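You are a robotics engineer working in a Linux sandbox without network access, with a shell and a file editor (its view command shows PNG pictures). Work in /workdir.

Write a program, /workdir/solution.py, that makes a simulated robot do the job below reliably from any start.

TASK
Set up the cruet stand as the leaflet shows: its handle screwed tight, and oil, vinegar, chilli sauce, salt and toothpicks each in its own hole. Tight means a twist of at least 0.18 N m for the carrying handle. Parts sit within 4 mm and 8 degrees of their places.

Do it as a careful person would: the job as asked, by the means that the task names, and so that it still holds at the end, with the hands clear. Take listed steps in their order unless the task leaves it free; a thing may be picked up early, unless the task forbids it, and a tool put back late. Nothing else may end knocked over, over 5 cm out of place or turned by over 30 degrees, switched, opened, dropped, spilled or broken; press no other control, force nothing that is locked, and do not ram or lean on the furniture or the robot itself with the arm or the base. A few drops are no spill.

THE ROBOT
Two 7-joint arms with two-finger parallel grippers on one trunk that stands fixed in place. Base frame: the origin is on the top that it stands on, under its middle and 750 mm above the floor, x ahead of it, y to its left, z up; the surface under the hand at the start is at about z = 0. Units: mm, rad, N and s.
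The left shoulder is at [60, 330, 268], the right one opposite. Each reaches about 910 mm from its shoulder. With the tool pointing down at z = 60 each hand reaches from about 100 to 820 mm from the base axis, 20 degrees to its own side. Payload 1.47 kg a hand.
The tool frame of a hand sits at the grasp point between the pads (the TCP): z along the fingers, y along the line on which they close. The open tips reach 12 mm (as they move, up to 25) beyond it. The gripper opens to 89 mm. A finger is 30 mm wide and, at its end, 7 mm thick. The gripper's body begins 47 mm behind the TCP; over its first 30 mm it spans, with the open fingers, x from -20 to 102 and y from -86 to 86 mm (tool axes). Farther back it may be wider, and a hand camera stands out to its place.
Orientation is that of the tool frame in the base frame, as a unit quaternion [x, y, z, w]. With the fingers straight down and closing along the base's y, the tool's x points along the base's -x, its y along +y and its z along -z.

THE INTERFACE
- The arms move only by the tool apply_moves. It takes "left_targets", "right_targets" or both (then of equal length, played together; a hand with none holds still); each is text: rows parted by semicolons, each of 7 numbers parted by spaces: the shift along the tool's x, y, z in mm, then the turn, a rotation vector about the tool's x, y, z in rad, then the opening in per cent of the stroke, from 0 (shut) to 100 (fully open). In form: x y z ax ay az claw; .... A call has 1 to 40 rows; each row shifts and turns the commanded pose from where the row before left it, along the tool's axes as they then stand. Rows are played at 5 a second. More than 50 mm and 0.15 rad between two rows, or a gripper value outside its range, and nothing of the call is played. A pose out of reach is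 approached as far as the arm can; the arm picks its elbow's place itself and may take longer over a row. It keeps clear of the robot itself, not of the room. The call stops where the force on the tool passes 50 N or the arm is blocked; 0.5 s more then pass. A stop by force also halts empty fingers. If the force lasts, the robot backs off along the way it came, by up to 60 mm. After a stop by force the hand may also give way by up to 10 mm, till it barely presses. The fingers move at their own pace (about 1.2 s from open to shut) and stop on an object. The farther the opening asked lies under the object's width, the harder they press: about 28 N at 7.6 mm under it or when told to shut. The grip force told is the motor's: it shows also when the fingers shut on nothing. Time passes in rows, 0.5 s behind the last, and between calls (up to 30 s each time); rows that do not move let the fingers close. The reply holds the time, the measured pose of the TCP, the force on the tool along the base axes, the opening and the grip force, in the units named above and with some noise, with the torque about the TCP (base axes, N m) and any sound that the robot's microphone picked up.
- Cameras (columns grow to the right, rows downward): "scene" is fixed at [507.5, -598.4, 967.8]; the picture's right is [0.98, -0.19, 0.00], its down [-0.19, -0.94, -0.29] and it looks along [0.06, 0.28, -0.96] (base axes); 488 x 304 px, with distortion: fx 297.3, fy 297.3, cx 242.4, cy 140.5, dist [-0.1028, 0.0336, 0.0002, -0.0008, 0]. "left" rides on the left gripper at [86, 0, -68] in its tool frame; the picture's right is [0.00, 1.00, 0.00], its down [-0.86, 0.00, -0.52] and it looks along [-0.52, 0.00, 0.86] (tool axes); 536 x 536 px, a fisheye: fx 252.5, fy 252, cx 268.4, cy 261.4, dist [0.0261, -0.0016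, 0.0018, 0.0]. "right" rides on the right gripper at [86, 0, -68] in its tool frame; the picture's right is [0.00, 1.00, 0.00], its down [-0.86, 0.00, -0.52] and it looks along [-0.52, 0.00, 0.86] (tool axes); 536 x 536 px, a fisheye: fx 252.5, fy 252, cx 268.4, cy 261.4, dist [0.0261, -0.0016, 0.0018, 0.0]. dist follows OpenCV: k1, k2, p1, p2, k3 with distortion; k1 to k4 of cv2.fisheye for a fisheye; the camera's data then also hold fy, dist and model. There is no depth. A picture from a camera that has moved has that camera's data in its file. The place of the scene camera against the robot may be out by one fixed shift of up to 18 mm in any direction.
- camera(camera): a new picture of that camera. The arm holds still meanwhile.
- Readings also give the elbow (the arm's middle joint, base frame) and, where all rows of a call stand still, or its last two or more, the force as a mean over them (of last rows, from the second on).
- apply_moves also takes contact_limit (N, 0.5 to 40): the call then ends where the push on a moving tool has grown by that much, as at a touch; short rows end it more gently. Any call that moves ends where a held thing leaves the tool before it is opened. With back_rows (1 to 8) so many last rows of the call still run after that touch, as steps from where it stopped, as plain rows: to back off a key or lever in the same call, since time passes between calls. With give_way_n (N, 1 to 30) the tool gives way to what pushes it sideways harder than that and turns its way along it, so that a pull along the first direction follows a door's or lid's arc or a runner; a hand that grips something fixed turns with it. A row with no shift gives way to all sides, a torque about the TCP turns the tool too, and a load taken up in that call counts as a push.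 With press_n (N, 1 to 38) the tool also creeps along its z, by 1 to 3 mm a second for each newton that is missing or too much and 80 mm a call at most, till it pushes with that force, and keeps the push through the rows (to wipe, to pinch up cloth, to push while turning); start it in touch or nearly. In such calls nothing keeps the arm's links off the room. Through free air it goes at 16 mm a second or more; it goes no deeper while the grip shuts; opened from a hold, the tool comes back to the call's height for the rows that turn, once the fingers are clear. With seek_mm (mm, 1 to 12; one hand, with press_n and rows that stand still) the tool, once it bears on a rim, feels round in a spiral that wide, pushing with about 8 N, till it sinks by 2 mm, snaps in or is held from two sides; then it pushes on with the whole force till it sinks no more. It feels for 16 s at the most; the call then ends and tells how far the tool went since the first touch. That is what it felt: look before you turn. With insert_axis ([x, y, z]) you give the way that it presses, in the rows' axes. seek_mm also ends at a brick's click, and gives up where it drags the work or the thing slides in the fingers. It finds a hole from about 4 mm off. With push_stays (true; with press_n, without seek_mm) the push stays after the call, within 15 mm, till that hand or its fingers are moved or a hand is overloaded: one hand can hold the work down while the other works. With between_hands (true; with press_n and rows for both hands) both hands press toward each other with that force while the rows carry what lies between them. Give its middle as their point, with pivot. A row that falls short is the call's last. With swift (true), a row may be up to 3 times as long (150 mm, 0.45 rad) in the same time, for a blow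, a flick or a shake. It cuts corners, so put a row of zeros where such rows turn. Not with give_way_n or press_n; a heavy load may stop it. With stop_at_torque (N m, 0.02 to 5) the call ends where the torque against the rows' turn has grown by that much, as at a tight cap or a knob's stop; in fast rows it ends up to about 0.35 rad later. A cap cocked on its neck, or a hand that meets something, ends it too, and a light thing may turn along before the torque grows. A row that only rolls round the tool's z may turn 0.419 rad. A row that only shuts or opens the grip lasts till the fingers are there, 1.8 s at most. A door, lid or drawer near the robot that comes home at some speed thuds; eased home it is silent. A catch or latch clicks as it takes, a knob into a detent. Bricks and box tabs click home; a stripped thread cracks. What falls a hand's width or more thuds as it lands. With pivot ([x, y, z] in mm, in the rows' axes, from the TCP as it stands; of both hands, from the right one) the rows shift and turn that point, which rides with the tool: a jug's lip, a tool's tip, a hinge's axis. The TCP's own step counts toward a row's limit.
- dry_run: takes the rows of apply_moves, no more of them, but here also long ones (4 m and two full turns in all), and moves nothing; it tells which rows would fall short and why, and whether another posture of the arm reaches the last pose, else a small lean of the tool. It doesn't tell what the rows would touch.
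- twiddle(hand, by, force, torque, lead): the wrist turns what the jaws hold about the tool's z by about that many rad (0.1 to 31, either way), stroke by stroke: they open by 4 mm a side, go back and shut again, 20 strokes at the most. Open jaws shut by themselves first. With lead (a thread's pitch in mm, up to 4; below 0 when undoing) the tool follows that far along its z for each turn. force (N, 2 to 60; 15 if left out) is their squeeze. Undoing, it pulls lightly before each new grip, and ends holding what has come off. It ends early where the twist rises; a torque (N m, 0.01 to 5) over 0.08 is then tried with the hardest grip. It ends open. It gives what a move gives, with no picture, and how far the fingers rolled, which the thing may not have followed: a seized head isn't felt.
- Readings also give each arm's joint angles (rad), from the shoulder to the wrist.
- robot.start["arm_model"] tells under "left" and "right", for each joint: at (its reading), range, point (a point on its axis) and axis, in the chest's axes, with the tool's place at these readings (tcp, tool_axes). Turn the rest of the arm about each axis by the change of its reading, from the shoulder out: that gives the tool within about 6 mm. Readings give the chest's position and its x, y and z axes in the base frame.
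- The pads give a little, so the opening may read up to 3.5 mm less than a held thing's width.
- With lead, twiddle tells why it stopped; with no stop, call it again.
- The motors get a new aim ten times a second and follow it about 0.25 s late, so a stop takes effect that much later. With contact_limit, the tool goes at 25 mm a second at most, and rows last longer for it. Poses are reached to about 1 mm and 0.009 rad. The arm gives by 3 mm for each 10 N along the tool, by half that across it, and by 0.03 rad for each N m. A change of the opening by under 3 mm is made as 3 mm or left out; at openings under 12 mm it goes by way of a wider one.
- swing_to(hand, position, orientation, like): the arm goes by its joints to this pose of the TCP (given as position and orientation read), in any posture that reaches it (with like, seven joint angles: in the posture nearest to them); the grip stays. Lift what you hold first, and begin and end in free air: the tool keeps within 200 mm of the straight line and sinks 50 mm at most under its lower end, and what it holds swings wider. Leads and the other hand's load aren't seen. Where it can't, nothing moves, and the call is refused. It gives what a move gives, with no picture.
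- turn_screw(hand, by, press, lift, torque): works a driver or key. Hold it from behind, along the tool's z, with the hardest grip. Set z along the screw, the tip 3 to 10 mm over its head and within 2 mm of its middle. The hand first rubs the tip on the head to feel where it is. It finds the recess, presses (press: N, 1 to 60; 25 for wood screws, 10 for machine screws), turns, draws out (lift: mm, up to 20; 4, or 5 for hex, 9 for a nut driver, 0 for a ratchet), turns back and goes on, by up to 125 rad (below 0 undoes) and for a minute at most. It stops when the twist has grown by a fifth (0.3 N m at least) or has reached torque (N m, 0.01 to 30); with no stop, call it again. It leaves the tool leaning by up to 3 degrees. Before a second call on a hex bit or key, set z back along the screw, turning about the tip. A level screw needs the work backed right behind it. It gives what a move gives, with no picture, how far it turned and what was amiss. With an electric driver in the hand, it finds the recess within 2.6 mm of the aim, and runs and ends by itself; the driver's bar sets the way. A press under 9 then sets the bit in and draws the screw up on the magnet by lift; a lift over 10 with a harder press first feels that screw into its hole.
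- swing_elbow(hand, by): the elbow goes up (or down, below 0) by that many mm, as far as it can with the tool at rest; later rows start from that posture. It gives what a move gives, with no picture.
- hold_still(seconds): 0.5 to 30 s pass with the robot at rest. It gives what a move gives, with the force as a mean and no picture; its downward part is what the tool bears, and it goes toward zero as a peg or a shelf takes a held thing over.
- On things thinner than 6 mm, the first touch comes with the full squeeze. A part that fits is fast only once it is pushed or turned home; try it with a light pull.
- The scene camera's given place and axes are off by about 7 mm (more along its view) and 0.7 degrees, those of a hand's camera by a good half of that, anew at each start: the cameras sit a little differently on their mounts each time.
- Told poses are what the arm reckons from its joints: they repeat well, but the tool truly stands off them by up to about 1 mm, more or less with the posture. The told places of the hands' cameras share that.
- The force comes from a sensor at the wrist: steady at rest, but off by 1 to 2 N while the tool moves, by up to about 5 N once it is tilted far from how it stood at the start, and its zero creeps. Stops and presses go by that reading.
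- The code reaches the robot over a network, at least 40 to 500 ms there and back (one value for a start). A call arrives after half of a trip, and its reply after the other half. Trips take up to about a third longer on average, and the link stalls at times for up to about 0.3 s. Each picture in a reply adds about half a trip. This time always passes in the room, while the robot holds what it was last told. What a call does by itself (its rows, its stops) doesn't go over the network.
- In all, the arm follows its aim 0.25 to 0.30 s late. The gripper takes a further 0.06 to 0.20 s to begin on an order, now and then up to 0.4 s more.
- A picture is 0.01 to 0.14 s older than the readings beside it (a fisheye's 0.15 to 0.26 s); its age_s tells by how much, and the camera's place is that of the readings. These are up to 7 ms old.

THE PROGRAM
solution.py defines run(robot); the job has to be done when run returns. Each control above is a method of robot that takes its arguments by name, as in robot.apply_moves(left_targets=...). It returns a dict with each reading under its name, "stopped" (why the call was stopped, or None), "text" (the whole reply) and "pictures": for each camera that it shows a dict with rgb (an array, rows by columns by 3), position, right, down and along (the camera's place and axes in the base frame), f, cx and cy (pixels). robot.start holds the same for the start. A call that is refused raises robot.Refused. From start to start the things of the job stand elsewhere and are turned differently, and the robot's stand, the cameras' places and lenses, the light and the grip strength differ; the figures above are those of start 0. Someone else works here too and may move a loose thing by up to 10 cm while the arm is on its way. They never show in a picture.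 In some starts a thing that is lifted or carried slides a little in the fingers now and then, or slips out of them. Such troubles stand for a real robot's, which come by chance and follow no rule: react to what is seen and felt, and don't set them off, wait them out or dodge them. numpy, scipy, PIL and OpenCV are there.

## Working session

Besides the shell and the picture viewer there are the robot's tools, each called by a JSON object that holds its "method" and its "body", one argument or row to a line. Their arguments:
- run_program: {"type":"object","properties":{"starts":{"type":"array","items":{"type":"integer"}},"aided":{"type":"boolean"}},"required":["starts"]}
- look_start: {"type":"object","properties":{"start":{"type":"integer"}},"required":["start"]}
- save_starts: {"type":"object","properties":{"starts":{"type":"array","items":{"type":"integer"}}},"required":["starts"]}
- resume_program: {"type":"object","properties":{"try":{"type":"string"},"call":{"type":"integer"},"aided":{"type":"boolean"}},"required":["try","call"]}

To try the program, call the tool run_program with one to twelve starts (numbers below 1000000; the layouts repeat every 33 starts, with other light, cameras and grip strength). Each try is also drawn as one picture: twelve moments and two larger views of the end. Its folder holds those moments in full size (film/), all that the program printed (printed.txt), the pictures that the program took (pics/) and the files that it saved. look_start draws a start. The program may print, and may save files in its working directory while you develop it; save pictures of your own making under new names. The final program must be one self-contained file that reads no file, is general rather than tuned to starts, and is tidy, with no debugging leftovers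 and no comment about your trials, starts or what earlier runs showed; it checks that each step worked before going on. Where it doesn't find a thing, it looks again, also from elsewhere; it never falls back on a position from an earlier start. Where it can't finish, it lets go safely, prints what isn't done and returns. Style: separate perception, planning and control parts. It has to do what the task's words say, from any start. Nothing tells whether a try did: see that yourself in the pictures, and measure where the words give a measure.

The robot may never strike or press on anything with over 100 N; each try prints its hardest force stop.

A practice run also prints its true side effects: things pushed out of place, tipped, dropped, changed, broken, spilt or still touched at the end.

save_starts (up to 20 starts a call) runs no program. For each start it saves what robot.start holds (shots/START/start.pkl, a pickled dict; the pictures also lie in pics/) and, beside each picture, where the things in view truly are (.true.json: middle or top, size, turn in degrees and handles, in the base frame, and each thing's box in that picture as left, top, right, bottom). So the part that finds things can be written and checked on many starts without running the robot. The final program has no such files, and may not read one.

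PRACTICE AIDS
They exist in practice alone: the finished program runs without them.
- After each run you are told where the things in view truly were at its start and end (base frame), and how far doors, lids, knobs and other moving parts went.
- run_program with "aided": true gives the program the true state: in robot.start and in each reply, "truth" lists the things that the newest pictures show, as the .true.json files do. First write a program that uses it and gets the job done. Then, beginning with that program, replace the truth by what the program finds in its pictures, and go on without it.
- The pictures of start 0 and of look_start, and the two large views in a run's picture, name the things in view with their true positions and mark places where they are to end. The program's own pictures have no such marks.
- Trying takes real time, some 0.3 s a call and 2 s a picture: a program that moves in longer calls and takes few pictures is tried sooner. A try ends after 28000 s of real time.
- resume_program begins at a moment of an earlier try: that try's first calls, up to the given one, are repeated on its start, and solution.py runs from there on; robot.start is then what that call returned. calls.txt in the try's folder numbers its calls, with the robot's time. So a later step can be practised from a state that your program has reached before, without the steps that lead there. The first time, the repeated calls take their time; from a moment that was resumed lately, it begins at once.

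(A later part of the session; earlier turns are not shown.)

```bash
cd /workdir; cat src/50_job.py src/24_detect.py
```

```text
# ======================================================================================
# THE JOB
# ======================================================================================

TIGHT = 0.18  # N m
ATTEMPTS = 10  # for each step

# How far above its seat a part begins to enter the stand, and how far above it may come to rest.
# The handle rests on the first turn of its thread.
ENTRIES = {PLATE: (STUD_TOP - WALL_TOP, 3), HANDLE: (STUD_TOP - WALL_TOP - BOSS_TOP, 9)} \
    | {name: (WALL_TOP + PLATE_THICKNESS - FLOOR_TOP, 6) for name in CONDIMENTS}


def install(worker, name):
    """Brings a part to its seat in the stand and keeps hold of it there. One that lies is stood up first."""
    if name not in worker.things:
        raise worker.upset(f"the {name} is nowhere to be seen")
    if is_lying(worker.origin if worker.load else worker.things[name]):
        if not worker.load:
            worker.pick_up(name, *worker.table_seats(name, worker.things[name]))
        worker.set_down()
        if is_lying(worker.things[name]):
            raise Setback(f"the {name} had to be laid in the open first")
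    if not worker.load:
        worker.pick_up(name, worker.things[worker.tracker.stand] @ SEATS[name])
    rim, leeway = ENTRIES[name]
    seat, height = worker.insert(rim)
    if not -5 < height < leeway:
        raise Setback(f"the {name} didn't come to rest in its place")
    worker.tracker.assembled.append(name)
    worker.things[name] = seat


def screw_in(arm):
    """Turns the knob between the fingers stroke by stroke; returns the twist that it bears at last.

    The hand bears down meanwhile, so that the light stand doesn't turn along.
    """
    twist = 0.0
    for _ in range(12):
        arm.set_opening(42)
        arm.roll_by(-2.2 - arm.roll, 0.4)
        idle = arm.torque[2]
        arm.set_opening(0)
        arm.stay(2, press_n=6)
        arm.roll_by(4.0, 0.25, press_n=6, stop_at_torque=0.15)
        if arm.stopped:
            twists = []
            for _ in range(2):
                arm.roll_by(0.35, 0.05, press_n=6, stop_at_torque=0.45)
                twists.append(0.45 if arm.stopped else arm.torque[2] - idle)
            twist = np.mean(twists)
            if twist > 1.1 * TIGHT:
                break
    return twist


def fit_handle(worker):
    if HANDLE in worker.tracker.assembled:
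        worker.take_hold(HANDLE, worker.things[HANDLE] @ SPINS)
    else:
        install(worker, HANDLE)
    try:
        twist = screw_in(worker.arm)
    finally:
        worker.let_go()
    worker.verify(HANDLE)
    if twist < TIGHT:
        raise Setback("the handle isn't tight yet")
    print(f"The handle bears a twist of {twist:.2f} N m.")


def fit_part(worker, name):
    if name not in worker.tracker.assembled:
        install(worker, name)
        worker.let_go()
    worker.verify(name)


def inspect(worker):
    """Looks the stand over from all sides; returns the parts that aren't seen in their places."""
    views = worker.views_of_stand()
    worker.expect(views, PLATE)
    tracker = worker.tracker
    return [name for name in SEATS if name not in tracker.assembled or not tracker.sits_in_place(views, name)]


def persist(worker, step):
    """Works at a step until it is done, mending what goes wrong on the way."""
    trouble = None
    for _ in range(ATTEMPTS):
        try:
            if trouble:
                worker.recover(trouble)
            if worker.needs_survey:
                worker.survey()
            return step(worker)
        except (Setback, worker.robot.Refused) as setback:
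            print(f"Setback: {setback}.")
            trouble = setback
    raise trouble


def run(robot):
    worker = Worker(robot)
    undone = list(SEATS)  # in the leaflet's order
    try:
        worker.prepare()
        for _ in range(3):
            while undone:
                persist(worker, fit_handle if undone[0] == HANDLE else partial(fit_part, name=undone[0]))
                del undone[0]
            undone = persist(worker, inspect)
            if not undone:
                print("The cruet stand is set up.")
                return
    except (Setback, robot.Refused) as setback:
        print(f"Giving up: {setback}.")
    worker.leave_off()
    print(f"Not done: {', '.join(undone) or 'the last check'}.")


# Colours as (hue, blueness, brightness), each taken against the table's: mean and spread.
COLOURS = {"table": ((-0.02, 0.0, 0.0), (0.14, 0.4, 0.9)), "light wood": ((-0.22, 0.15, 0.7), (0.09, 0.25, 0.55)),
           "dark wood": ((0.35, 0.5, -1.1), (0.17, 0.25, 0.9)), "pale": ((-0.06, 0.72, 0.2), (0.14, 0.27, 1.0)),
           "green": ((-1.45, -1.0, -1.4), (0.45, 0.7, 0.7)), "maroon": ((1.35, 1.25, -1.9), (0.5, 0.65, 0.7)),
           "red": ((1.8, 0.25, -1.6), (0.6, 0.38, 0.6)), "yellow": ((-0.75, -1.35, -0.9), (0.35, 0.6, 0.7))}
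# The colour of each thing; of a round one between two heights.
PAINT = {BASE: [("dark wood", 0, 0)], PLATE: [("light wood", 0, 0)], OIL: [("green", 55, 118)],
         VINEGAR: [("maroon", 55, 118)], CHILLI: [("red", 42, 88)], TOOTHPICKS: [("yellow", 8, 70)],
         SALT: [("pale", 10, 62)], HANDLE: [("pale", 6, 60), ("dark wood", 82, 102)]}


def tones(light):
    red, green, blue = np.moveaxis(np.log(light + 0.004), -1, 0)
    return np.stack([red - green + 0.62 * (blue - green), blue - green, (red + green + blue) / 3], axis=-1)


def table_tone(views, spots):
    """The usual tone at these spots of the table, which tells the light and the camera's cast."""
    pixels = [view.pixels(spots) for view in views]
    return np.median(np.vstack([tones(view.read(view.smooth, p)[view.shows(p)]) for view, p in zip(views, pixels)]), axis=0)


def colour_odds(light, table):
    """For each pixel, how likely it is to be of each of the COLOURS."""
    means, spreads = np.moveaxis(np.array(list(COLOURS.values()), np.float32), 1, 0)
    misfit = np.sum(((tones(light) - table.astype(np.float32))[..., None, :] - means) ** 2 / spreads ** 2, axis=-1)
    odds = (1 + misfit / 6) ** -4.5 / np.prod(spreads, axis=1)
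    return odds / (odds.sum(axis=-1, keepdims=True) + 0.01)


def paint_points(name):
    """Points in a thing, and the number of the colour that should be seen toward each."""
    shape = SHAPES[name]
    if shape.round:
        rows = [(0, 0, z, list(COLOURS).index(colour)) for colour, *span in PAINT[name] for z in np.linspace(*span, 6)]
    else:
        top = shape.boxes[0][1, 2]
        sheet = grid(np.arange(-84, 85, 12), np.arange(-48, 49, 12), [top - 3], [list(COLOURS).index(PAINT[name][0][0])])
        rows = sheet[shape.distance(sheet[:, :3]) < -2.5] + (0, 0, 3, 0)
    return np.array(rows)[:, :3], np.array(rows)[:, 3].astype(int)


def colour_match(views, name, things, table):
    """Share of a thing's places in the pictures that have its colour."""
    points, colours = paint_points(name)
    points = transform(things[name], points)
    others = {other: frame for other, frame in things.items() if other != name}
    odds = []
    for view in views:
        seen = colour_odds(view.read(view.smooth, view.pixels(points)), table)[np.arange(len(colours)), colours]
        odds += list(seen[in_sight(view, points, others)])
    return np.mean(odds) if odds else 0.0


class TopView:
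    """Edges and colours in level slices of the room, averaged over several views."""

    CELL, CELLS = 2.5, 400

    def __init__(self, views, middle, table):
        self.views, self.table = views, table
        self.corner = np.array(middle[:2]) - self.CELL * self.CELLS / 2
        self.places = self.corner + self.CELL * grid(range(self.CELLS), range(self.CELLS)).reshape(self.CELLS, -1, 2)
        self._odds = [colour_odds(view.smooth, table) for view in views]
        self._slices = {}

    def slice(self, height):
        if height not in self._slices:
            total, count = 0, 0.7
            for view, odds in zip(self.views, self._odds):
                pixels = view.pixels(np.dstack([self.places, np.full(self.places.shape[:2], height)]))
                seen = cv2.erode(view.shows(pixels).astype(np.uint8), np.ones((3, 3)))[..., None]
                edges = cv2.GaussianBlur(edge_field(view.read(view.smooth, pixels), 0.04), (0, 0), 1.0)
                colours = [view.read(np.ascontiguousarray(part), pixels) for part in np.split(odds, 2, axis=2)]
                total, count = total + np.dstack([edges, *colours]) * seen, count + seen
            self._slices[height] = np.ascontiguousarray(np.moveaxis(total / count, 2, 0), np.float32)
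        return self._slices[height]

    def scores(self, name, frame):
        """How well the thing would match at each place, if it were shifted there from this pose."""
        shape = SHAPES[name]
        local, along = shape.outline(transform(inverse(frame), [1e5 * Z])[0])
        edges, along = transform(frame, local), along @ frame[:3, :3].T
        paints, colours = paint_points(name)
        paints = transform(frame, paints)
        if not shape.round:
            levels, band = np.unique([round(frame[2, 3] + high[2]) for _, high in shape.boxes]), 2
        elif is_lying(frame):
            levels, band = np.round(paints[:1, 2]), 4
        else:
            levels, band = np.arange(20, 190, 25), 7
        keep = (np.abs(edges[:, 2, None] - levels).min(axis=1) < band) & (np.abs(along[:, 2]) < 0.5)
        edges, along = edges[keep], along[keep]
        round_it = paints + (shape.radius + 18) * SPINS[::4, None, :3, 0] * shape.round
        marks = [(edges, 0, 2 * (along[:, 0] ** 2 - along[:, 1] ** 2)), (edges, 1, -4 * along[:, 0] * along[:, 1]),
                 (paints, 2 + colours, 1.0), (round_it, 2 + colours, -0.5 * shape.round)]
        kernels = np.zeros((len(levels), 2 + len(COLOURS), 101, 101), np.float32)
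        for points, channel, weight in marks:
            level = np.abs(points[..., 2, None] - levels).argmin(axis=-1)
            cell = np.round(points[..., :2] / self.CELL).astype(int) + 50
            np.add.at(kernels, (level, channel, cell[..., 0], cell[..., 1]), weight / level.size)
        return sum(cv2.filter2D(self.slice(levels[level])[channel], -1, kernels[level, channel], borderType=cv2.BORDER_CONSTANT)
                   for level, channel in zip(*np.nonzero(kernels.any(axis=(2, 3)))))

    def candidates(self, name, frames, free, count=3):
        """The best places for a thing, each with the best of the given poses."""
        scores = np.array([self.scores(name, frame) for frame in frames])
        best = np.where(free, scores.max(axis=0), -np.inf)
        for _ in range(count):
            cell = np.unravel_index(np.argmax(best), best.shape)
            yield pose((*self.places[cell], 0)) @ frames[np.argmax(scores[:, cell[0], cell[1]])]
            best[length(self.places - self.places[cell]) < 30] = -np.inf


class Tracker:
    """Keeps the poses of the things up to date from the pictures of the working hand."""

    def __init__(self):
        self.things = {}
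        self.assembled = [BASE]
        self.table = None
        self.mount_error = np.eye(4)

    @property
    def stand(self):
        """The part by which the stand is seen best."""
        return PLATE if PLATE in self.assembled else BASE

    def loose(self):
        return [name for name in (PLATE, OIL, VINEGAR, CHILLI, TOOTHPICKS, HANDLE, SALT) if name not in self.assembled]

    def before_leaflet(self, along, ahead):
        """Places on the table, measured from the middle of the leaflet's lower edge."""
        leaflet = self.things[LEAFLET]
        foot = pose(place_of(leaflet) * (1, 1, 0), heading(leaflet[:3, 0]) * Z)
        return transform(foot, grid(along, np.negative(ahead), [0]))

    def update(self, name, frame):
        if name == self.stand and name in self.things:
            change = frame @ inverse(self.things[name])
            self.things.update({part: change @ self.things[part] for part in self.assembled})
        self.things[name] = frame

    def confirm(self, views, name, guess, by_colour=False):
        """Updates a thing's pose if the pictures show it near the guess, and tells whether they do."""
        sighting = track(views, name, guess, self.things)
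        seen = sighting.points >= 25 and sighting.support > 0.45
        if seen and by_colour and name not in self.assembled[1:]:
            seen = colour_match(views, name, self.things | {name: sighting.frame}, self.table) > 0.2
        if seen:
            self.update(name, sighting.frame)
        return seen

    def sits_in_place(self, views, name):
        """Whether an assembled part is seen on its seat. Its depth and lean are measured too."""
        seat = self.things[name]
        guess = Guess(seat, pose(middle_of(name, seat)), (2, 2, 3, 0.04, 0.04, 1e-3))
        seen = fit(views, {name: guess}, self.things, (5, 5, 4, 3, 2, 2))[0][name]
        offset = length(middle_of(name, seen.frame) - middle_of(name, seat))
        return seen.points >= 25 and seen.support > 0.45 and offset < 4 and lean_of(seen.frame) < np.radians(8)

    def is_gone(self, view, name):
        """Whether a thing should be in plain view but isn't there."""
        if length(middle_of(name, self.things[name]) - view.eye) > 400:
            return False
        sighting = fit([view], {name: resting(name, self.things[name], 3)}, self.things, (3, 2, 2))[0][name]
        return sighting.points >= 70 and sighting.support < 0.3

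    def calibrate(self, views, frames):
        """Finds how the camera really sits on the hand, from things seen from several sides."""
        guesses = {name: resting(name, frame) for name, frame in frames.items()}
        sightings, correction = fit(views, guesses, self.things, (8, 8, 8, 6, 6, 4, 4, 3, 2, 2), (4, 4, 7) + (0.01,) * 3)
        self.mount_error = self.mount_error @ correction
        for view in views:
            view.frame = view.told @ self.mount_error
        return sightings

    def find_all(self, views, held=None):
        """Looks for the stand and every loose thing; returns the names of those not found."""
        leaflet = find_leaflet(views)
        if leaflet is not None:
            self.things[LEAFLET] = leaflet
        first = self.table is None
        if first:
            self.table = table_tone(views, self.before_leaflet(range(-250, 251, 10), range(30, 380, 10)))
        top = TopView(views, self.before_leaflet([0], [230])[0], self.table)
        if first:
            self.calibrate(views, {name: next(top.candidates(name, [np.eye(4)], self._free(top))) for name in CONDIMENTS})
        wanted = [name for name in [self.stand] + self.loose() if name != held]
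        astray = [name for name in wanted
                  if name not in self.things or not self.confirm(views, name, resting(name, self.things[name], 3), True)]
        for name in astray:
            if name != self.stand:
                self.things.pop(name, None)
        missing = [name for name in astray if not self._find(top, name)]
        if self.stand == PLATE:
            self.assembled += [name for name in wanted if name not in missing + self.assembled and self._is_seated(name)]
        return missing

    def _is_seated(self, name):
        seat = self.things[PLATE] @ SEATS[name][0]
        return length(middle_of(name, self.things[name]) - middle_of(name, seat)) < 4

    def _free(self, top, ignore=()):
        """Where on the table there is room for the middle of another thing."""
        points = np.dstack([top.places, np.full(top.places.shape[:2], 6.0)])
        free = np.ones(points.shape[:2], bool)
        for name, frame in self.things.items():
            local = transform(inverse(frame), points)
            if name == LEAFLET:
                free &= (np.abs(local[..., 0]) > 215) | (local[..., 2] > 0)
            elif name not in ignore:
                free &= SHAPES[name].distance(local, 10.0) > 5
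        return free

    def _find(self, top, name):
        if SHAPES[name].round:
            attitudes = [[np.eye(4)], [lying(name, 0, 0, direction) for direction in np.radians(range(0, 360, 10))]]
        else:
            height = WALL_TOP if name == self.stand == PLATE else 0
            attitudes = [pose(height * Z, np.outer(np.radians(range(0, 360 if name == PLATE else 180, 5)), Z))]
        free = self._free(top, self.assembled if name == self.stand else ())
        return any(self.confirm(top.views, name, resting(name, frame, 6), True)
                   for frames in attitudes[::-1 if name == HANDLE else 1] for frame in top.candidates(name, frames, free))
```

```bash
cd /workdir; cat src/20_perception.py src/22_fit.py; cat dev/trace.py dev/sim.py dev/ctx.sh
```

```text
# ======================================================================================
# PERCEPTION: from pictures to the poses of things
# ======================================================================================

def edge_field(light, faint):
    """Edges as (cos, sin) of twice their normal's angle; faint ones count for less."""
    shade = np.log(light + 0.01)
    across, down = (cv2.Sobel(shade, -1, *order, scale=1 / 8) for order in ((1, 0), (0, 1)))
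    doubled = np.dstack([np.sum(across ** 2 - down ** 2, axis=2), np.sum(2 * across * down, axis=2)])
    return doubled / (length(doubled) + faint)[..., None]


class View:
    """One picture with its camera, and for each pixel how far its line of sight is free of the robot."""

    FAR = 5000.0

    def __init__(self, picture, robot_balls, mount_error=np.eye(4)):
        self.told = pose(picture["position"])
        axes = np.transpose([picture["right"], picture["down"], picture["along"]])
        self.told[:3, :3] = Rotation.from_matrix(axes).as_matrix()
        self.frame = self.told @ mount_error
        self.fisheye = picture.get("model") == "fisheye"
        self.distortion = picture["dist"]
        self.focal = np.array([picture["f"], picture["fy"]])
        self.centre = np.array([picture["cx"], picture["cy"]])
        self.light = (np.asarray(picture["rgb"], np.float32) / 255) ** 2.2
        self.smooth = cv2.GaussianBlur(self.light, (0, 0), 0.6)
        self.free = self._free_range(robot_balls)
        self._edge_maps = {}

    @property
    def eye(self):
        return place_of(self.frame)

    def _image_radius(self, angle):
        k = self.distortion
        if self.fisheye:
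            return angle * np.polyval([k[3], k[2], k[1], k[0], 1], angle ** 2)
        slope = np.tan(np.minimum(angle, 1.1))
        return slope * np.polyval([k[4], k[1], k[0], 1], slope ** 2)

    def _free_range(self, balls):
        rows, columns = self.light.shape[:2]
        flat = (grid(np.arange(0.5, rows, 2), np.arange(0.5, columns, 2))[:, ::-1] - self.centre) / self.focal
        angles = np.linspace(0, 1.5 if self.fisheye else 1.1, 100)
        angle = np.interp(length(flat), self._image_radius(angles), angles)
        rays = np.c_[flat * (np.sin(angle) / (length(flat) + 1e-9))[:, None], np.cos(angle)].astype(np.float32)
        centres = transform(inverse(self.frame), balls[:, :3])
        distance = length(centres)
        free = np.where(angle < 1.08, 2 * self.FAR, 0).astype(np.float32)
        for centre, far, radius in zip(centres, distance, balls[:, 3] + 2 + 0.01 * distance):
            if far > 1.3 * radius and centre[2] > 0:
                covered = rays @ centre.astype(np.float32) > np.sqrt(far ** 2 - radius ** 2)
                free[covered] = np.minimum(free[covered], far - radius - 30)
        free = free.reshape((rows + 1) // 2, -1)
        free[[0, 1, -2, -1]] = free[:, [0, 1, -2, -1]] = 0
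        return cv2.resize(free, (columns, rows), interpolation=cv2.INTER_NEAREST)

    def pixels(self, points, frame=None):
        frame = self.frame if frame is None else frame
        local = (points - place_of(frame)) @ frame[:3, :3]
        aside = length(local[..., :2]) + 1e-9
        scale = self._image_radius(np.minimum(np.arctan2(aside, local[..., 2]), 1.6)) / aside
        return self.centre + self.focal * local[..., :2] * scale[..., None]

    def read(self, image, pixels, smooth=cv2.INTER_LINEAR):
        """Values of an image at pixels given in any array shape; zero outside."""
        flat = pixels.reshape(-1, 2).astype(np.float32)
        padded = np.pad(flat, ((0, 1024 - len(flat) % 1024), (0, 0))).reshape(-1, 1024, 2)
        values = cv2.remap(image, padded, None, smooth).reshape((-1,) + image.shape[2:])
        return values[:len(flat)].reshape(pixels.shape[:-1] + image.shape[2:])

    def edge_map(self, tolerance):
        """The picture's edge field, spread over a tolerance in pixels."""
        if tolerance not in self._edge_maps:
            field = edge_field(self.smooth, 0.015) * (self.free > self.FAR)[..., None]
            self._edge_maps[tolerance] = cv2.GaussianBlur(field, (0, 0), tolerance)
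        return self._edge_maps[tolerance]

    def shows(self, pixels, distance=FAR):
        return self.read(self.free, pixels, cv2.INTER_NEAREST) > distance


# How dark the leaflet and the table round it are, in 20 mm squares.
INK, LEAFLET_PRINT = " .:-=+*#%", ["%.:---:----..:::.....:%",
                                    "%.   .:...:....::...::%",
                                    "%    ..   .:. .::.:.:.%",
                                    "%            .. . =...%",
                                    "% --   +*+:  ..  .*--.%",
                                    "% #%#+.**#+.===:.=*+=.%",
                                    "%  :+: :=*=.=+++:=*++:%",
                                    "%        .   :=-..:=:.%",
                                    "%.       ..   :::.::..%",
                                    "%        #-.  :--==--.%",
                                    "%  :    -#=+: +%%%%%%-%",
                                    "% :+-. +*%##+.+%%%%%%-%",
                                    "% =++- +#%%#%-+#%%%%%-%",
                                    "%  :=:  .=#%+ =**####-%",
                                    "%         .-....:::::-%",
                                    "%%%%%%%%%%%%%%%%%%%%%%%"]


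def search(score, guesses, steps, keep=12, rounds=3):
    """The best of the guesses after they have been refined on ever finer grids, and its score."""
    offsets = grid(*[np.array([-0.5, 0, 0.5]) * step if step else [0] for step in steps])
    for refinement in range(rounds + 1):
        scores = np.concatenate([score(part) for part in np.array_split(guesses, len(guesses) // 2000 + 1)])
        best = np.argsort(-scores)[:keep]
        if refinement == rounds:
            return guesses[best[0]], scores[best[0]]
        guesses = (guesses[best, None] + offsets / 2 ** refinement).reshape(-1, len(steps))


def find_leaflet(views):
    """Pose of the leaflet's board, by correlation with its print; None if it isn't seen."""
    paper = -np.array([INK.index(mark) for row in LEAFLET_PRINT for mark in row], float)
    squares = np.c_[grid(np.arange(290, -11, -20), np.arange(-220, 221, 20))[:, ::-1], 0 * paper]
    blues = [cv2.GaussianBlur(np.sqrt(view.light[..., 2]), (0, 0), 5 if view.fisheye else 2.5) for view in views]

    def boards(guesses):
        return pose(guesses * (1, 1, 0), guesses * Z) @ pose(2 * Z, (np.pi / 2 - LEAFLET_LEAN) * X)

    def score(guesses):
        frames, total = boards(guesses), 0
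        for view, blue in zip(views, blues):
            facing = np.sum((view.eye - place_of(frames)) * frames[:, :3, 2], axis=1) > 60
            pixels = view.pixels(transform(frames[facing], squares))
            seen, value = view.shows(pixels), view.read(blue, pixels)
            count = seen.sum(axis=1) + 1e-6
            a, b = [seen * (v - (np.sum(seen * v, axis=1) / count)[:, None]) for v in (value, paper)]
            match = np.zeros(len(frames))
            match[facing] = count * np.maximum(np.sum(a * b, axis=1) / (length(a) * length(b) + 1e-6), 0) ** 4
            total = total + match
        return total

    steps = (25, 25, np.pi / 18)
    guesses = grid(np.arange(100, 650, steps[0]), np.arange(-450, 451, steps[1]), np.arange(-np.pi, np.pi, steps[2]))
    best, evidence = search(score, guesses, steps, keep=30, rounds=4)
    return boards(best) if evidence > 50 else None


# A pose that is roughly known: it may be off by spread (3 shifts, 3 turns) in the anchor's axes.
Guess = namedtuple("Guess", "frame anchor spread")
Sighting = namedtuple("Sighting", "frame support points")


def resting(name, frame, spread=10.0):
    return Guess(frame, pose(middle_of(name, frame)), (spread, spread, 0.5, 0.002, 0.002, spread / 60))


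def pinched(frame, tool):
    """Between the pads a thing can slide and swivel, but hardly move across them."""
    return Guess(frame, tool @ pose(12 * Z), (3, 0.4, 3, 0.006, 0.07, 0.08))


def varied(guess, change):
    return guess.anchor @ pose(change[..., :3], change[..., 3:]) @ inverse(guess.anchor) @ guess.frame


def in_sight(view, points, things):
    """Which points the view shows, with neither the robot nor one of the things in between."""
    distance = length(view.eye - points)
    seen = view.shows(view.pixels(points), distance)
    shares = np.minimum(np.r_[1:16:1.5, 16:160:4, 160:450:8] / distance[seen, None], 1)
    rays = points[seen, None] + shares[..., None] * (view.eye - points[seen, None])
    hidden = np.zeros(len(rays), bool)
    for name, frame in things.items():
        hidden |= np.any(SHAPES[name].distance(transform(inverse(frame), rays), reach=0.0) < -0.3, axis=1)
    seen[seen] = ~hidden
    return seen


def visible_outline(view, name, things):
    """The edges of a thing that the view shows, in the thing's own frame."""
    eye = transform(inverse(things[name]), [view.eye])[0]
    local, along = SHAPES[name].outline(eye)
    end_on = np.abs(np.sum(along * (eye - local), axis=1)) > 0.9 * length(eye - local)
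    keep = ~end_on & in_sight(view, transform(things[name], local), things)
    return local[keep], along[keep]


def edge_normals(view, points, along, camera=None):
    pixels = view.pixels(points, camera)
    tangent = view.pixels(points + 0.5 * along, camera) - pixels
    return pixels, tangent[..., ::-1] * (-1, 1) / (length(tangent)[..., None] + 1e-9)


def edge_offsets(view, pixels, normals, reach, distance):
    """How far along its normal the picture's edge lies from each pixel; nan where there is none."""
    steps = np.arange(-reach - 1.5, reach + 1.51, 0.5)
    line = pixels[:, None] + steps[:, None] * normals[:, None]
    beside = (normals[:, ::-1] * (1, -1))[:, None]
    profile = sum(view.read(view.smooth, line + side * beside, cv2.INTER_CUBIC) for side in (-1, 0, 1)) / 3
    slope = length(profile[:, 2:] - profile[:, :-2])
    before, here, after, steps = slope[:, :-2], slope[:, 1:-1], slope[:, 2:], steps[2:-2]
    peaks = (here >= after) & (here > before) & (here > 0.04 * length(profile[:, 2:-2]) + 0.002)
    peaks &= view.shows(line[:, 2:-2], distance[:, None])
    best = np.arange(len(pixels)), np.argmax(here * peaks * np.exp(-(steps / reach) ** 2), axis=1)
    between = 0.25 * (before - after)[best] / ((before - 2 * here + after)[best] - 1e-9)
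    return np.where(peaks[best], steps[best[1]] + between, np.nan)


def fit(views, guesses, things, reaches=(6, 6, 4, 4, 3, 2, 2), mount_spread=(1e-3,) * 3 + (1e-5,) * 3):
    """Moves the guessed things until their edges lie on those in the pictures.

    With a mount_spread the camera's seat on the hand is fitted too. Returns a Sighting
    for each thing, and the camera's correction.
    """
    names = list(guesses)
    state = np.zeros((len(names) + 1, 6))
    prior = 1 / np.square(np.concatenate([guesses[name].spread for name in names] + [mount_spread]))

    def moved():
        return {name: varied(guess, change) for (name, guess), change in zip(guesses.items(), state)}

    def leverage(frame, points, pull):
        return np.c_[pull @ frame[:3, :3], np.cross(points - place_of(frame), pull) @ frame[:3, :3]]

    for stage, reach in enumerate(reaches):
        frames = moved()
        if stage in (0, len(reaches) - 2):
            outlines = [(view, index, *visible_outline(view, name, things | frames))
                        for view in views for index, name in enumerate(names)]
        stiffness, force = np.diag(prior), -prior * state.ravel()
        hits, counts = np.zeros((2, len(names)))
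        for view, index, local, along in outlines:
            if len(local) < 10:
                continue
            frame, camera = frames[names[index]], view.frame @ pose(*state[-1].reshape(2, 3))
            points = transform(frame, local)
            pixels, normals = edge_normals(view, points, along @ frame[:3, :3].T, camera)
            offset = np.nan_to_num(edge_offsets(view, pixels, normals, reach, length(points - view.eye)), nan=1e3)
            pull = np.sum((view.pixels(points + np.eye(3)[:, None], camera) - pixels) * normals, axis=-1).T
            slope = np.c_[leverage(guesses[names[index]].anchor, points, pull), -leverage(camera, points, pull)]
            weight = 0.5 / (1 + (offset / (0.4 * reach)) ** 2) ** 2
            columns = np.r_[6 * index:6 * index + 6, -6:0]
            stiffness[np.ix_(columns, columns)] += slope.T @ (weight[:, None] * slope)
            force[columns] += slope.T @ (weight * offset)
            hits[index] += np.sum(np.abs(offset) < 1)
            counts[index] += len(offset)
        state += np.linalg.solve(stiffness, force).reshape(-1, 6)
    sightings = {name: Sighting(frame, hit / max(count, 1), count)
                 for (name, frame), hit, count in zip(moved().items(), hits, counts)}
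    return sightings, pose(*state[-1].reshape(2, 3))


def hunt(views, name, guess, things):
    """The pose whose outline matches best, in a wide range round a guess."""
    random = np.random.default_rng(0)
    spread = 2.5 * np.array(guess.spread)
    changes = random.uniform(-1.5, 1.5, (1500, 6)) * spread
    outlines = [[part[::len(part) // 90 + 1] for part in visible_outline(view, name, things | {name: guess.frame})]
                for view in views]
    for stage, tolerance in enumerate((4, 4, 2.5, 2.5, 1.5, 1.5)):
        frames, score = varied(guess, changes), 0
        for view, (local, along) in zip(views, outlines):
            pixels, normals = edge_normals(view, transform(frames, local), along @ np.swapaxes(frames[:, :3, :3], 1, 2))
            doubled = np.stack([normals[..., 0] ** 2 - normals[..., 1] ** 2, 2 * np.prod(normals, axis=-1)], axis=-1)
            score = score + np.sum(view.read(view.edge_map(tolerance), pixels) * doubled, axis=(1, 2))
        best = changes[np.argsort(-score)[:15]]
        changes = np.vstack([best, np.repeat(best, 25, axis=0) + random.normal(size=(375, 6)) * spread * 0.25 * 0.6 ** stage])
    return varied(guess, best[0])


def track(views, name, guess, things):
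    """Sighting of a thing near a guess, with a wider search if it isn't right there."""
    sighting = fit(views, {name: guess}, things)[0][name]
    if sighting.support < 0.6 and sighting.points >= 25:
        found = guess._replace(frame=hunt(views, name, guess, things))
        other = fit(views, {name: found}, things, (4, 4, 3, 2, 2))[0][name]
        if other.support * other.points > 1.25 * sighting.support * sighting.points:
            return other
    return sighting


# ---------------- dev: logging ----------------
import time, pickle, functools
np.set_printoptions(precision=1, suppress=True, linewidth=200)
NAMES = {'cruet base':BASE,'cruet plate':PLATE,'carrying handle':HANDLE,'olive oil cruet':OIL,'vinegar cruet':VINEGAR,'chilli sauce cruet':CHILLI,'salt shaker':SALT,'toothpick holder':TOOTHPICKS,'leaflet':LEAFLET}
HELD=[None,None];TRUTH = {}; LOG = {'n':0}
def true_frame(t):
    n=NAMES[t['name']];c=np.array(t['centre']);a=np.radians(t['yaw'])
    if n==LEAFLET: return pose(c*(1,1,0),a*Z)@pose((0,-96.5,2),(np.pi/2-.5)*X)
    if t['tilt']>60: return lying(n,c[0],c[1],a)
    return pose((c[0],c[1],t['foot_top_z'][0]),a*Z)
def brief(f): return f"{place_of(f)} yaw {np.degrees(heading(f[:3,2] if is_lying(f) else f[:3,0])):.1f} lean {np.degrees(lean_of(f)):.1f}"
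class Spy:
    def __init__(s,r):
        s.r=r;s.Refused=r.Refused;s.start=r.start;s.note(r.start)
    def note(s,rep):
        for t in rep.get('truth') or []:
            n=NAMES[t['name']];o=TRUTH.get(n)
            if o and n!=HELD[0] and n!=HELD[1] and length(np.subtract(o['centre'],t['centre']))>12: print(f" JUMP {n} {o['centre']} -> {t['centre']} tilt {t['tilt']} held {HELD}")
            TRUTH[n]=t
    def __getattr__(s,k):
        def call(**a):
            try: rep=getattr(s.r,k)(**a)
            except s.Refused as e: print('   REFUSED',k,e);raise
            LOG['n']+=1;s.note(rep);h=a.get('hand') or ('left' if 'left_targets' in a else 'right')
            if k=='dry_run':
                if 'fall short' in rep['text']: print('   dry:',rep['text'][:200])
            elif k not in('camera','hold_still'):
                o={x:y for x,y in a.items() if x not in('hand','position','orientation','like') and 'targets' not in x}
                dq=f" dq {np.abs(np.array(rep[h+'_joint angles'])-a['like']).max():.2f} q {np.round(a['like'],1)}" if k=='swing_to' else ''
                print(f"  #{LOG['n']} {rep['clock']:.0f}s {k[:5]} {o or ''} p {rep[h+'_position']} w {rep[h+'_width']}/{rep[h+'_grip_force']:.0f} F {rep[h+'_ft_force']} Tz {rep[h+'_torque'][2]}{dq}",'STOP '+rep['stopped'].replace('the force on the tool changed by as much as was asked','touch')[:70] if rep['stopped'] else '',[l for l in rep['text'].split('\n') if 'sound' in l or 'leant' in l] or '')
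            return rep
        return call
_View=View;VIEWS=[]
class View(_View):
    def __init__(s,picture,balls,mount):
        super().__init__(picture,balls,mount);s.n=len(VIEWS);VIEWS.append(0)
        p=dict(picture);p['rgb']=cv2.imencode('.png',np.asarray(p['rgb']))[1]
        pickle.dump(dict(pic=p,balls=balls,mount=mount,truth=dict(TRUTH),call=LOG['n']),open(f'view{s.n:03d}.pkl','wb'))
FITS=[]
_fit=fit
def fit(views,guesses,things,*a,**k):
    t=time.process_time();r=_fit(views,guesses,things,*a,**k)
    FITS.append(dict(views=[v.n for v in views],guesses={n:tuple(g) for n,g in guesses.items()},things=dict(things),a=a,k=k,res={n:tuple(s) for n,s in r[0].items()},mount=r[1]));pickle.dump(FITS,open('fits.pkl','wb'))
    for n,s in r[0].items():
        if a and a[0]==(3,2,2) and s.support>.5 or s.points<1: continue
        d=middle_of(n,s.frame)-middle_of(n,guesses[n].frame)
        e=middle_of(n,s.frame)-TRUTH[n]['centre'] if n in TRUTH else ''
        print(f" fit{len(FITS)-1} {n}: {brief(s.frame)} moved {d} sup {s.support:.2f}/{s.points:.0f} err {e}",f"truetilt {TRUTH[n]['tilt']}" if n in TRUTH else '')
    if len(a)>1: print(' mount',place_of(r[1]),np.degrees(turn_of(r[1])),f'{time.process_time()-t:.1f}s')
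    return r
def timed(cls,name,show=lambda r:''):
    f=getattr(cls,name)
    @functools.wraps(f)
    def g(*a,**k):
        t=time.process_time();r=f(*a,**k);print(f" {name} {time.process_time()-t:.1f}s",show(r));return r
    setattr(cls,name,g)
timed(Planner,'transfers',lambda r:[(round(float(t.cost),1),round(np.degrees(np.pi-lean_of(t.pick.way[0]))),round(t.opening)) for t in r[:2]])
timed(Planner,'route',lambda r:None if r is None else len(r))
def named(cls,name):
    f=getattr(cls,name)
    @functools.wraps(f)
    def g(self,*a,**k):
        print(f" == {name}",*[x for x in a if isinstance(x,str)]);r=f(self,*a,**k)
        if name=='lower': print(f' height {self.load.name} {r:.1f}')
        if name=='take_hold': HELD[:]=[self.load.name,HELD[0]]
        return r
    setattr(cls,name,g)
for _n in 'survey take_hold carry lower let_go set_down insert verify views_of_stand'.split(): named(Worker,_n)
_cm=colour_match
def colour_match(*a):
    r=_cm(*a);print(f"     colour {r:.2f}") if r<.35 else 0;return r
_run=run
def run(robot):
    import sys, traceback
    out=sys.stdout;sys.stdout=open('log.txt','w',buffering=1)
    try: _run(Spy(robot))
    except BaseException: traceback.print_exc(file=sys.stdout);print(traceback.format_exc()[-300:],file=out);raise SystemExit
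    finally:
        print(' FINAL',{n:(t['centre'],t['yaw'],t['tilt']) for n,t in TRUTH.items()})
        sys.stdout=out;print(''.join(l for l in open('log.txt') if l[0]!=' ')[-400:])
"""Planning only: runs the job on true poses with a kinematic stand-in for the robot."""
import sys,json,glob,pickle,time;sys.path[:0]=['/workdir/dev','/workdir/tmp']
import lib;from lib import *
np.set_printoptions(precision=1,suppress=True,linewidth=200)
src=open('/workdir/dev/trace.py').read();exec(src[src.index('NAMES ='):src.index('def brief')])
class Robot:
    class Refused(Exception): pass
    def __init__(s,n):
        s.start=pickle.load(open(f'/workdir/shots/{n}/start.pkl','rb'));s.truth={}
        for f in glob.glob(f'/workdir/shots/{n}/pics/*true.json'):
            for t in json.load(open(f))['things']: s.truth[NAMES[t['name']]]=true_frame(t)
NOTES=[];W=[None]
def play(self,steps,**o):
    self.stopped=None
    if self.opening==0: self.width=24
    else: self.width=self.opening
    for st in steps:
        self.tool=self.tool@st
        if length(place_of(st))<1e-6 and length(turn_of(st)[:2])<1e-6: self.joints=self.joints+np.eye(7)[6]*turn_of(st)[2]*self.model.senses[6]
        q,ok=self.model.solve(self.tool[None],self.joints);self.joints=q[0]
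        if not ok[0] or self.model.slack(q[0])<0: NOTES.append(f'glide short {self.joints}')
    if o.get('stop_at_torque'): self.stopped='x';self.torque=np.array([0,0,.3])
    else: self.torque=np.zeros(3)
def swing(self,q): self.joints=q.copy();self.tool=self.model.tool(q);return True
Arm._play=play;Arm.swing=swing;Arm.can_glide=lambda s,t:True;Arm.picture=lambda s:None;Arm.settle=lambda s:None
Arm.feel_down=lambda s,t,enough:s.glide(raised(t,8))
Worker.view_of=lambda *a,**k:None
lib.find_leaflet=lambda v:W[0].truth[LEAFLET]
def confirm(self,views,name,guess,*a,**k): self.update(name,guess.frame);return True
Tracker.confirm=confirm;Tracker.is_gone=lambda *a:False;Tracker.calibrate=lambda *a:{}
Tracker.sits_in_place=lambda *a:True;lib.ATTEMPTS=3
def find_all(self,views,held=None):
    for n,f in W[0].truth.items(): self.things.setdefault(n,f)
    return []
Tracker.find_all=find_all
_t=Planner.transfers
def transfers(self,name,*a):
    t=time.process_time();r=_t(self,name,*a)
    NOTES.append(f"{name[:3]} {r[0].cost:.0f}/{np.degrees(np.pi-lean_of(r[0].pick.way[0])):.0f}/{r[0].opening:.0f}" if r else f'{name} NONE');return r
Planner.transfers=transfers
_r=Planner.route
def route(self,*a):
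    r=_r(self,*a)
    if r is None: NOTES.append('noroute')
    return r
Planner.route=route
def one(n):
    NOTES.clear();W[0]=Robot(n);t=time.time()
    lib.print=lambda *a:NOTES.append(' '.join(map(str,a))) if str(a[0])[:3] not in('The',) else 0
    lib.run(W[0]);return f"{n} {time.time()-t:.0f}s "+'; '.join(NOTES)[:260]
if __name__=='__main__':
    import multiprocessing as mp
    with mp.Pool(2) as p:
        for r in p.imap(one,[int(a) for a in sys.argv[1:]] or range(33)): print(r,flush=True)
#!/bin/bash
# ctx.sh rundir [lines before] [max events]
grep -m ${3:-3} -B${2:-8} -E "^[A-Z]" runs/$1/log.txt | cut -c1-200 | sed -e 's/the commanded pose.*//' -e "s/{'contact_limit': \([0-9]*\)}/cl\1/"
```

```bash
cd /workdir; ls runs | tail -30; cat dev/e8.py; d=$(ls -d runs/021_start101*); awk '/take_hold handle/{f=1} f{print} /verify handle/{if(f) exit}' $d/log.txt | tail -70 | cut -c1-190
```

```text
016_start38
017_start38
018_start38
019_start51
019_start52
019_start53
019_start54
020_start66
020_start69
020_start74
020_start77
020_start86
020_start87
020_start91
020_start95
021_start101
021_start102
021_start103
021_start106
021_start107
021_start111
021_start115
021_start119
021_start120
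021_start128
021_start99
022_start102
023_start106
024_start128
025_start128

def run(robot):
    np.set_printoptions(precision=2,suppress=True)
    a=Arm(robot,'left');a.opening=0;home=a.tool.copy();print(place_of(home),a.joints)
    def yaw():
        r=robot.camera(camera='left');y={t['name'][-6:]:t['yaw'] for t in r['truth'] if t['name'] in('cruet plate','carrying handle')};return y['handle']-y[' plate'],y[' plate']
    def grip(z,p=6):
        a.set_opening(45);a.roll_by(-2.2-a.roll,.4)
        t=a.tool.copy();t[:3,3]=(431,331.8,z);t[:3,:3]=spin(heading(t[:3,0]))[:3,:3]@np.diag([1,-1,-1])
        a.glide(t,contact_limit=5);idle=a.torque[2];a.set_opening(0)
        if p: a.stay(2,press_n=p)
        return idle
    idle=grip(168);a.roll_by(.5,.25,press_n=6);print(yaw())
    for k in range(22):
        a.roll_by(.06,.03,press_n=6);print(f'{np.degrees(a.roll):.0f}',round(a.torque[2]-idle,2),yaw(),end='; ')
    print()
    for p,step,ang in ((6,.05,1),(3,.05,1),(6,.2,2),(6,.4,3),(3,.4,3),(0,.05,1),(0,.4,3)):
        grip(165,p);a.roll_by(ang,step,**(dict(press_n=p) if p else {}));T=a.torque[2];a.set_opening(45);print(p,step,T,yaw())
  #83 172s apply {'contact_limit': 8} p [561.1, 505.9, 180.0] w 39.6/0 F [-0.1, -0.1, -0.2] Tz 0.02  
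 == take_hold handle
 transfers 0.6s [(3.1, 0, 57), (3.1, 0, 57)]
 route 0.0s 1
  #84 175s swing  p [564.8, 486.7, 179.7] w 39.6/0 F [-0.1, 0.3, -0.1] Tz 0.0 dq 0.04 q [ 1.9 -0.5 -2.1  1.9 -0.4  1.1 -2.1]  
  #86 177s apply  p [564.7, 486.7, 179.7] w 57.6/0 F [0.0, 0.3, -0.1] Tz 0.0  
 fit52 handle: [565.6 487.    0. ] yaw -75.0 lean 0.0 moved [0.5 0.  0. ] sup 0.83/106 err [-0.4  1.   0. ] truetilt 0
  #89 180s apply {'contact_limit': 6} p [565.8, 486.7, 151.9] w 57.6/0 F [0.0, 0.1, 0.1] Tz 0.0  
 fit58 handle: [565.4 486.9   0.1] yaw -75.0 lean 0.0 moved [-0.2 -0.1  0.1] sup 0.78/118 err [-0.6  1.   0.1] truetilt 0
  #92 185s apply {'contact_limit': 4} p [565.6, 487.3, 106.9] w 57.6/0 F [0.1, 0.2, 0.1] Tz 0.0  
  #93 187s apply  p [565.5, 487.5, 106.8] w 27.5/28 F [-0.1, 0.1, 0.0] Tz 0.0  
  #94 189s apply  p [565.4, 487.3, 180.5] w 27.5/28 F [-0.2, 0.2, -0.8] Tz 0.0  
 fit64 handle: [564.9 486.7  73.7] yaw -75.2 lean 0.3 moved [-0.3  0.1  0.1] sup 0.81/109 err [-1.   0.  -0.3] truetilt 0
 == insert
 == carry
 route 0.0s 1
  #97 193s swing  p [518.9, 395.3, 207.5] w 27.5/28 F [0.1, 0.2, -0.7] Tz 0.0 dq 0.00 q [ 1.6 -0.6 -1.5  2.  -0.6  1.3 -2. ]  
  #98 195s swing  p [459.2, 342.0, 263.5] w 27.5/28 F [0.1, 0.3, -0.7] Tz 0.0 dq 0.03 q [ 1.3 -0.7 -1.1  2.2 -0.6  1.4 -2. ]  
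 fit70 handle: [459.2 341.7 156.2] yaw -99.7 lean 0.5 moved [ 0.5  0.3 -0.3] sup 0.85/109 err [-0.6  1.1  0.2] truetilt 0
 fit71 plate: [458.6 341.9  41.3] yaw 125.2 lean 0.1 moved [-0.2  0.1 -0.1] sup 0.95/332 err [-0.4 -0.1 -0.7] truetilt 0
  #102 201s apply {'contact_limit': 6} p [458.7, 341.7, 188.2] w 27.5/28 F [-0.1, 0.2, -0.7] Tz 0.0  
 fit75 handle: [458.8 342.2  81.6] yaw -99.7 lean 0.1 moved [-0.1 -0.2 -0.1] sup 0.82/109 err [-0.1  1.1 -0.4] truetilt 1
 fit76 plate: [458.5 341.8  41.4] yaw 125.1 lean 0.1 moved [-0.1 -0.1  0.1] sup 0.89/317 err [-0.5 -0.2 -0.6] truetilt 0
  #105 204s apply {'contact_limit': 6} p [458.8, 341.7, 188.2] w 27.5/28 F [0.0, 0.2, -0.6] Tz 0.0  
 == lower
  #106 206s apply {'contact_limit': 4} p [459.2, 341.7, 179.4] w 27.5/28 F [0.0, 0.3, -0.7] Tz 0.0 STOP stopped in row 6 (left hand): touch; the commanded pose now lies on th 
  #107 207s apply {'contact_limit': 4} p [458.0, 342.2, 173.7] w 27.5/28 F [-0.6, 2.7, 1.0] Tz 0.01 STOP stopped in row 4 (left hand): touch; the commanded pose now lies on th 
  #108 209s apply {'contact_limit': 4} p [458.2, 341.9, 173.7] w 27.5/28 F [0.0, 0.6, 0.6] Tz 0.01 STOP stopped in row 3 (left hand): touch; the commanded pose now lies on th 
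 height handle 5.4
  #109 210s apply  p [458.2, 341.9, 173.7] w 41.6/0 F [-0.1, 0.2, 0.1] Tz 0.0  
  #110 213s apply  p [458.5, 341.5, 173.8] w 41.6/0 F [-0.1, 0.2, -0.1] Tz -0.01  
  #111 215s apply  p [458.8, 341.5, 173.7] w 27.9/28 F [0.5, 0.4, 0.2] Tz -0.01  
  #112 216s apply {'press_n': 6} p [459.0, 341.5, 173.7] w 27.9/28 F [-3.9, 0.5, 8.9] Tz -0.01  
  #113 220s apply {'press_n': 6, 'stop_at_torque': 0.15} p [459.2, 342.5, 172.7] w 27.9/28 F [-1.6, 2.9, 6.2] Tz 0.01  
  #114 222s apply  p [459.1, 342.6, 172.6] w 41.6/0 F [0.0, 0.3, 0.0] Tz 0.0  
  #115 225s apply  p [458.7, 341.8, 169.5] w 41.6/0 F [-0.1, 0.3, -0.1] Tz -0.01  
  #116 226s apply  p [458.8, 341.9, 169.8] w 27.5/28 F [1.3, 0.5, 0.0] Tz -0.01  
  #117 228s apply {'press_n': 6} p [459.1, 341.9, 169.7] w 27.5/28 F [-4.1, 0.6, 8.3] Tz -0.01  
  #118 232s apply {'press_n': 6, 'stop_at_torque': 0.15} p [459.2, 342.5, 168.9] w 27.5/28 F [-0.6, 2.5, 5.5] Tz 0.02  
  #119 233s apply  p [459.1, 342.6, 168.9] w 42.0/0 F [0.0, 0.1, -0.1] Tz 0.0  
  #120 236s apply  p [458.3, 341.7, 165.9] w 42.0/0 F [-0.1, -0.1, -0.3] Tz -0.01  
  #121 238s apply  p [458.7, 341.7, 166.1] w 27.5/28 F [1.8, 0.9, 0.1] Tz 0.02  
  #122 239s apply {'press_n': 6} p [459.4, 341.8, 166.0] w 27.5/28 F [-2.6, 1.0, 8.5] Tz 0.02  
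  #123 243s apply {'press_n': 6, 'stop_at_torque': 0.15} p [459.0, 342.5, 165.1] w 27.5/28 F [0.9, 3.5, 4.1] Tz 0.02  
  #124 245s apply  p [459.0, 342.5, 165.0] w 42.0/0 F [0.0, 0.3, 0.1] Tz 0.0  
  #125 248s apply  p [458.4, 341.2, 162.6] w 42.0/0 F [-0.2, 0.3, -0.3] Tz 0.0  
  #126 249s apply  p [458.4, 342.0, 162.7] w 27.5/28 F [1.6, 1.1, 0.1] Tz 0.0  
  #127 250s apply {'press_n': 6} p [458.8, 342.1, 162.6] w 27.5/28 F [-3.9, 2.7, 9.0] Tz -0.02  
  #128 254s apply {'press_n': 6, 'stop_at_torque': 0.15} p [458.9, 341.9, 161.8] w 27.3/28 F [-2.7, 1.5, 6.8] Tz 0.01  
  #129 256s apply  p [458.9, 341.9, 161.8] w 42.0/0 F [0.0, 0.2, 0.1] Tz 0.0  
  #130 259s apply  p [459.0, 341.2, 159.2] w 42.0/0 F [-0.1, 0.1, -0.1] Tz 0.0  
  #131 261s apply  p [459.0, 342.0, 159.5] w 27.5/28 F [1.3, 1.2, 0.0] Tz -0.02  
  #132 262s apply {'press_n': 6} p [459.1, 342.1, 159.5] w 27.5/28 F [-5.1, 0.7, 10.6] Tz -0.02  
  #133 266s apply {'press_n': 6, 'stop_at_torque': 0.15} p [458.9, 342.0, 158.6] w 27.5/28 F [1.2, 1.1, 3.6] Tz 0.02  
  #134 268s apply  p [458.9, 342.0, 158.5] w 42.0/0 F [-0.1, 0.0, 0.0] Tz 0.0  
  #135 271s apply  p [458.4, 341.3, 156.0] w 42.0/0 F [-0.1, 0.2, 0.0] Tz -0.01  
  #136 273s apply  p [458.7, 341.8, 156.3] w 27.5/28 F [1.5, 1.3, 0.3] Tz -0.01  
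  #137 274s apply {'press_n': 6} p [459.1, 341.8, 156.4] w 27.5/28 F [-0.9, 1.4, 7.7] Tz 0.0  
  #138 278s apply {'press_n': 6, 'stop_at_torque': 0.15} p [459.1, 342.1, 155.4] w 27.5/28 F [0.2, 3.3, 4.4] Tz -0.04  
  #139 280s apply  p [459.1, 342.1, 155.4] w 42.0/0 F [0.0, 0.2, 0.0] Tz -0.01  
  #140 283s apply  p [458.5, 341.9, 152.8] w 42.0/0 F [-0.1, 0.1, 0.0] Tz -0.01  
  #141 284s apply  p [458.9, 341.9, 153.0] w 27.5/28 F [1.5, 1.0, 0.1] Tz -0.02  
  #142 286s apply {'press_n': 6} p [459.0, 342.0, 153.0] w 27.5/28 F [-3.6, 0.6, 8.7] Tz -0.01  
  #143 288s apply {'press_n': 6, 'stop_at_torque': 0.15} p [458.8, 341.7, 152.5] w 27.3/28 F [0.0, 0.4, -0.1] Tz -0.05 STOP stopped in row 7 (left hand): the torque grew by the amount asked;
  #144 291s apply {'press_n': 6, 'stop_at_torque': 0.45} p [460.2, 343.0, 152.1] w 27.5/28 F [-1.4, -0.2, 7.1] Tz 0.24  
  #145 294s apply {'press_n': 6, 'stop_at_torque': 0.45} p [460.3, 342.5, 151.4] w 27.5/28 F [-1.2, -0.5, 7.0] Tz 0.23  
 == let_go
  #146 295s apply  p [460.3, 342.5, 151.3] w 38.7/0 F [0.0, 0.1, -0.1] Tz -0.01  
  #147 299s apply {'contact_limit': 8} p [459.5, 342.0, 218.1] w 38.7/0 F [0.0, 0.2, 0.0] Tz -0.02  
 == verify handle
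```

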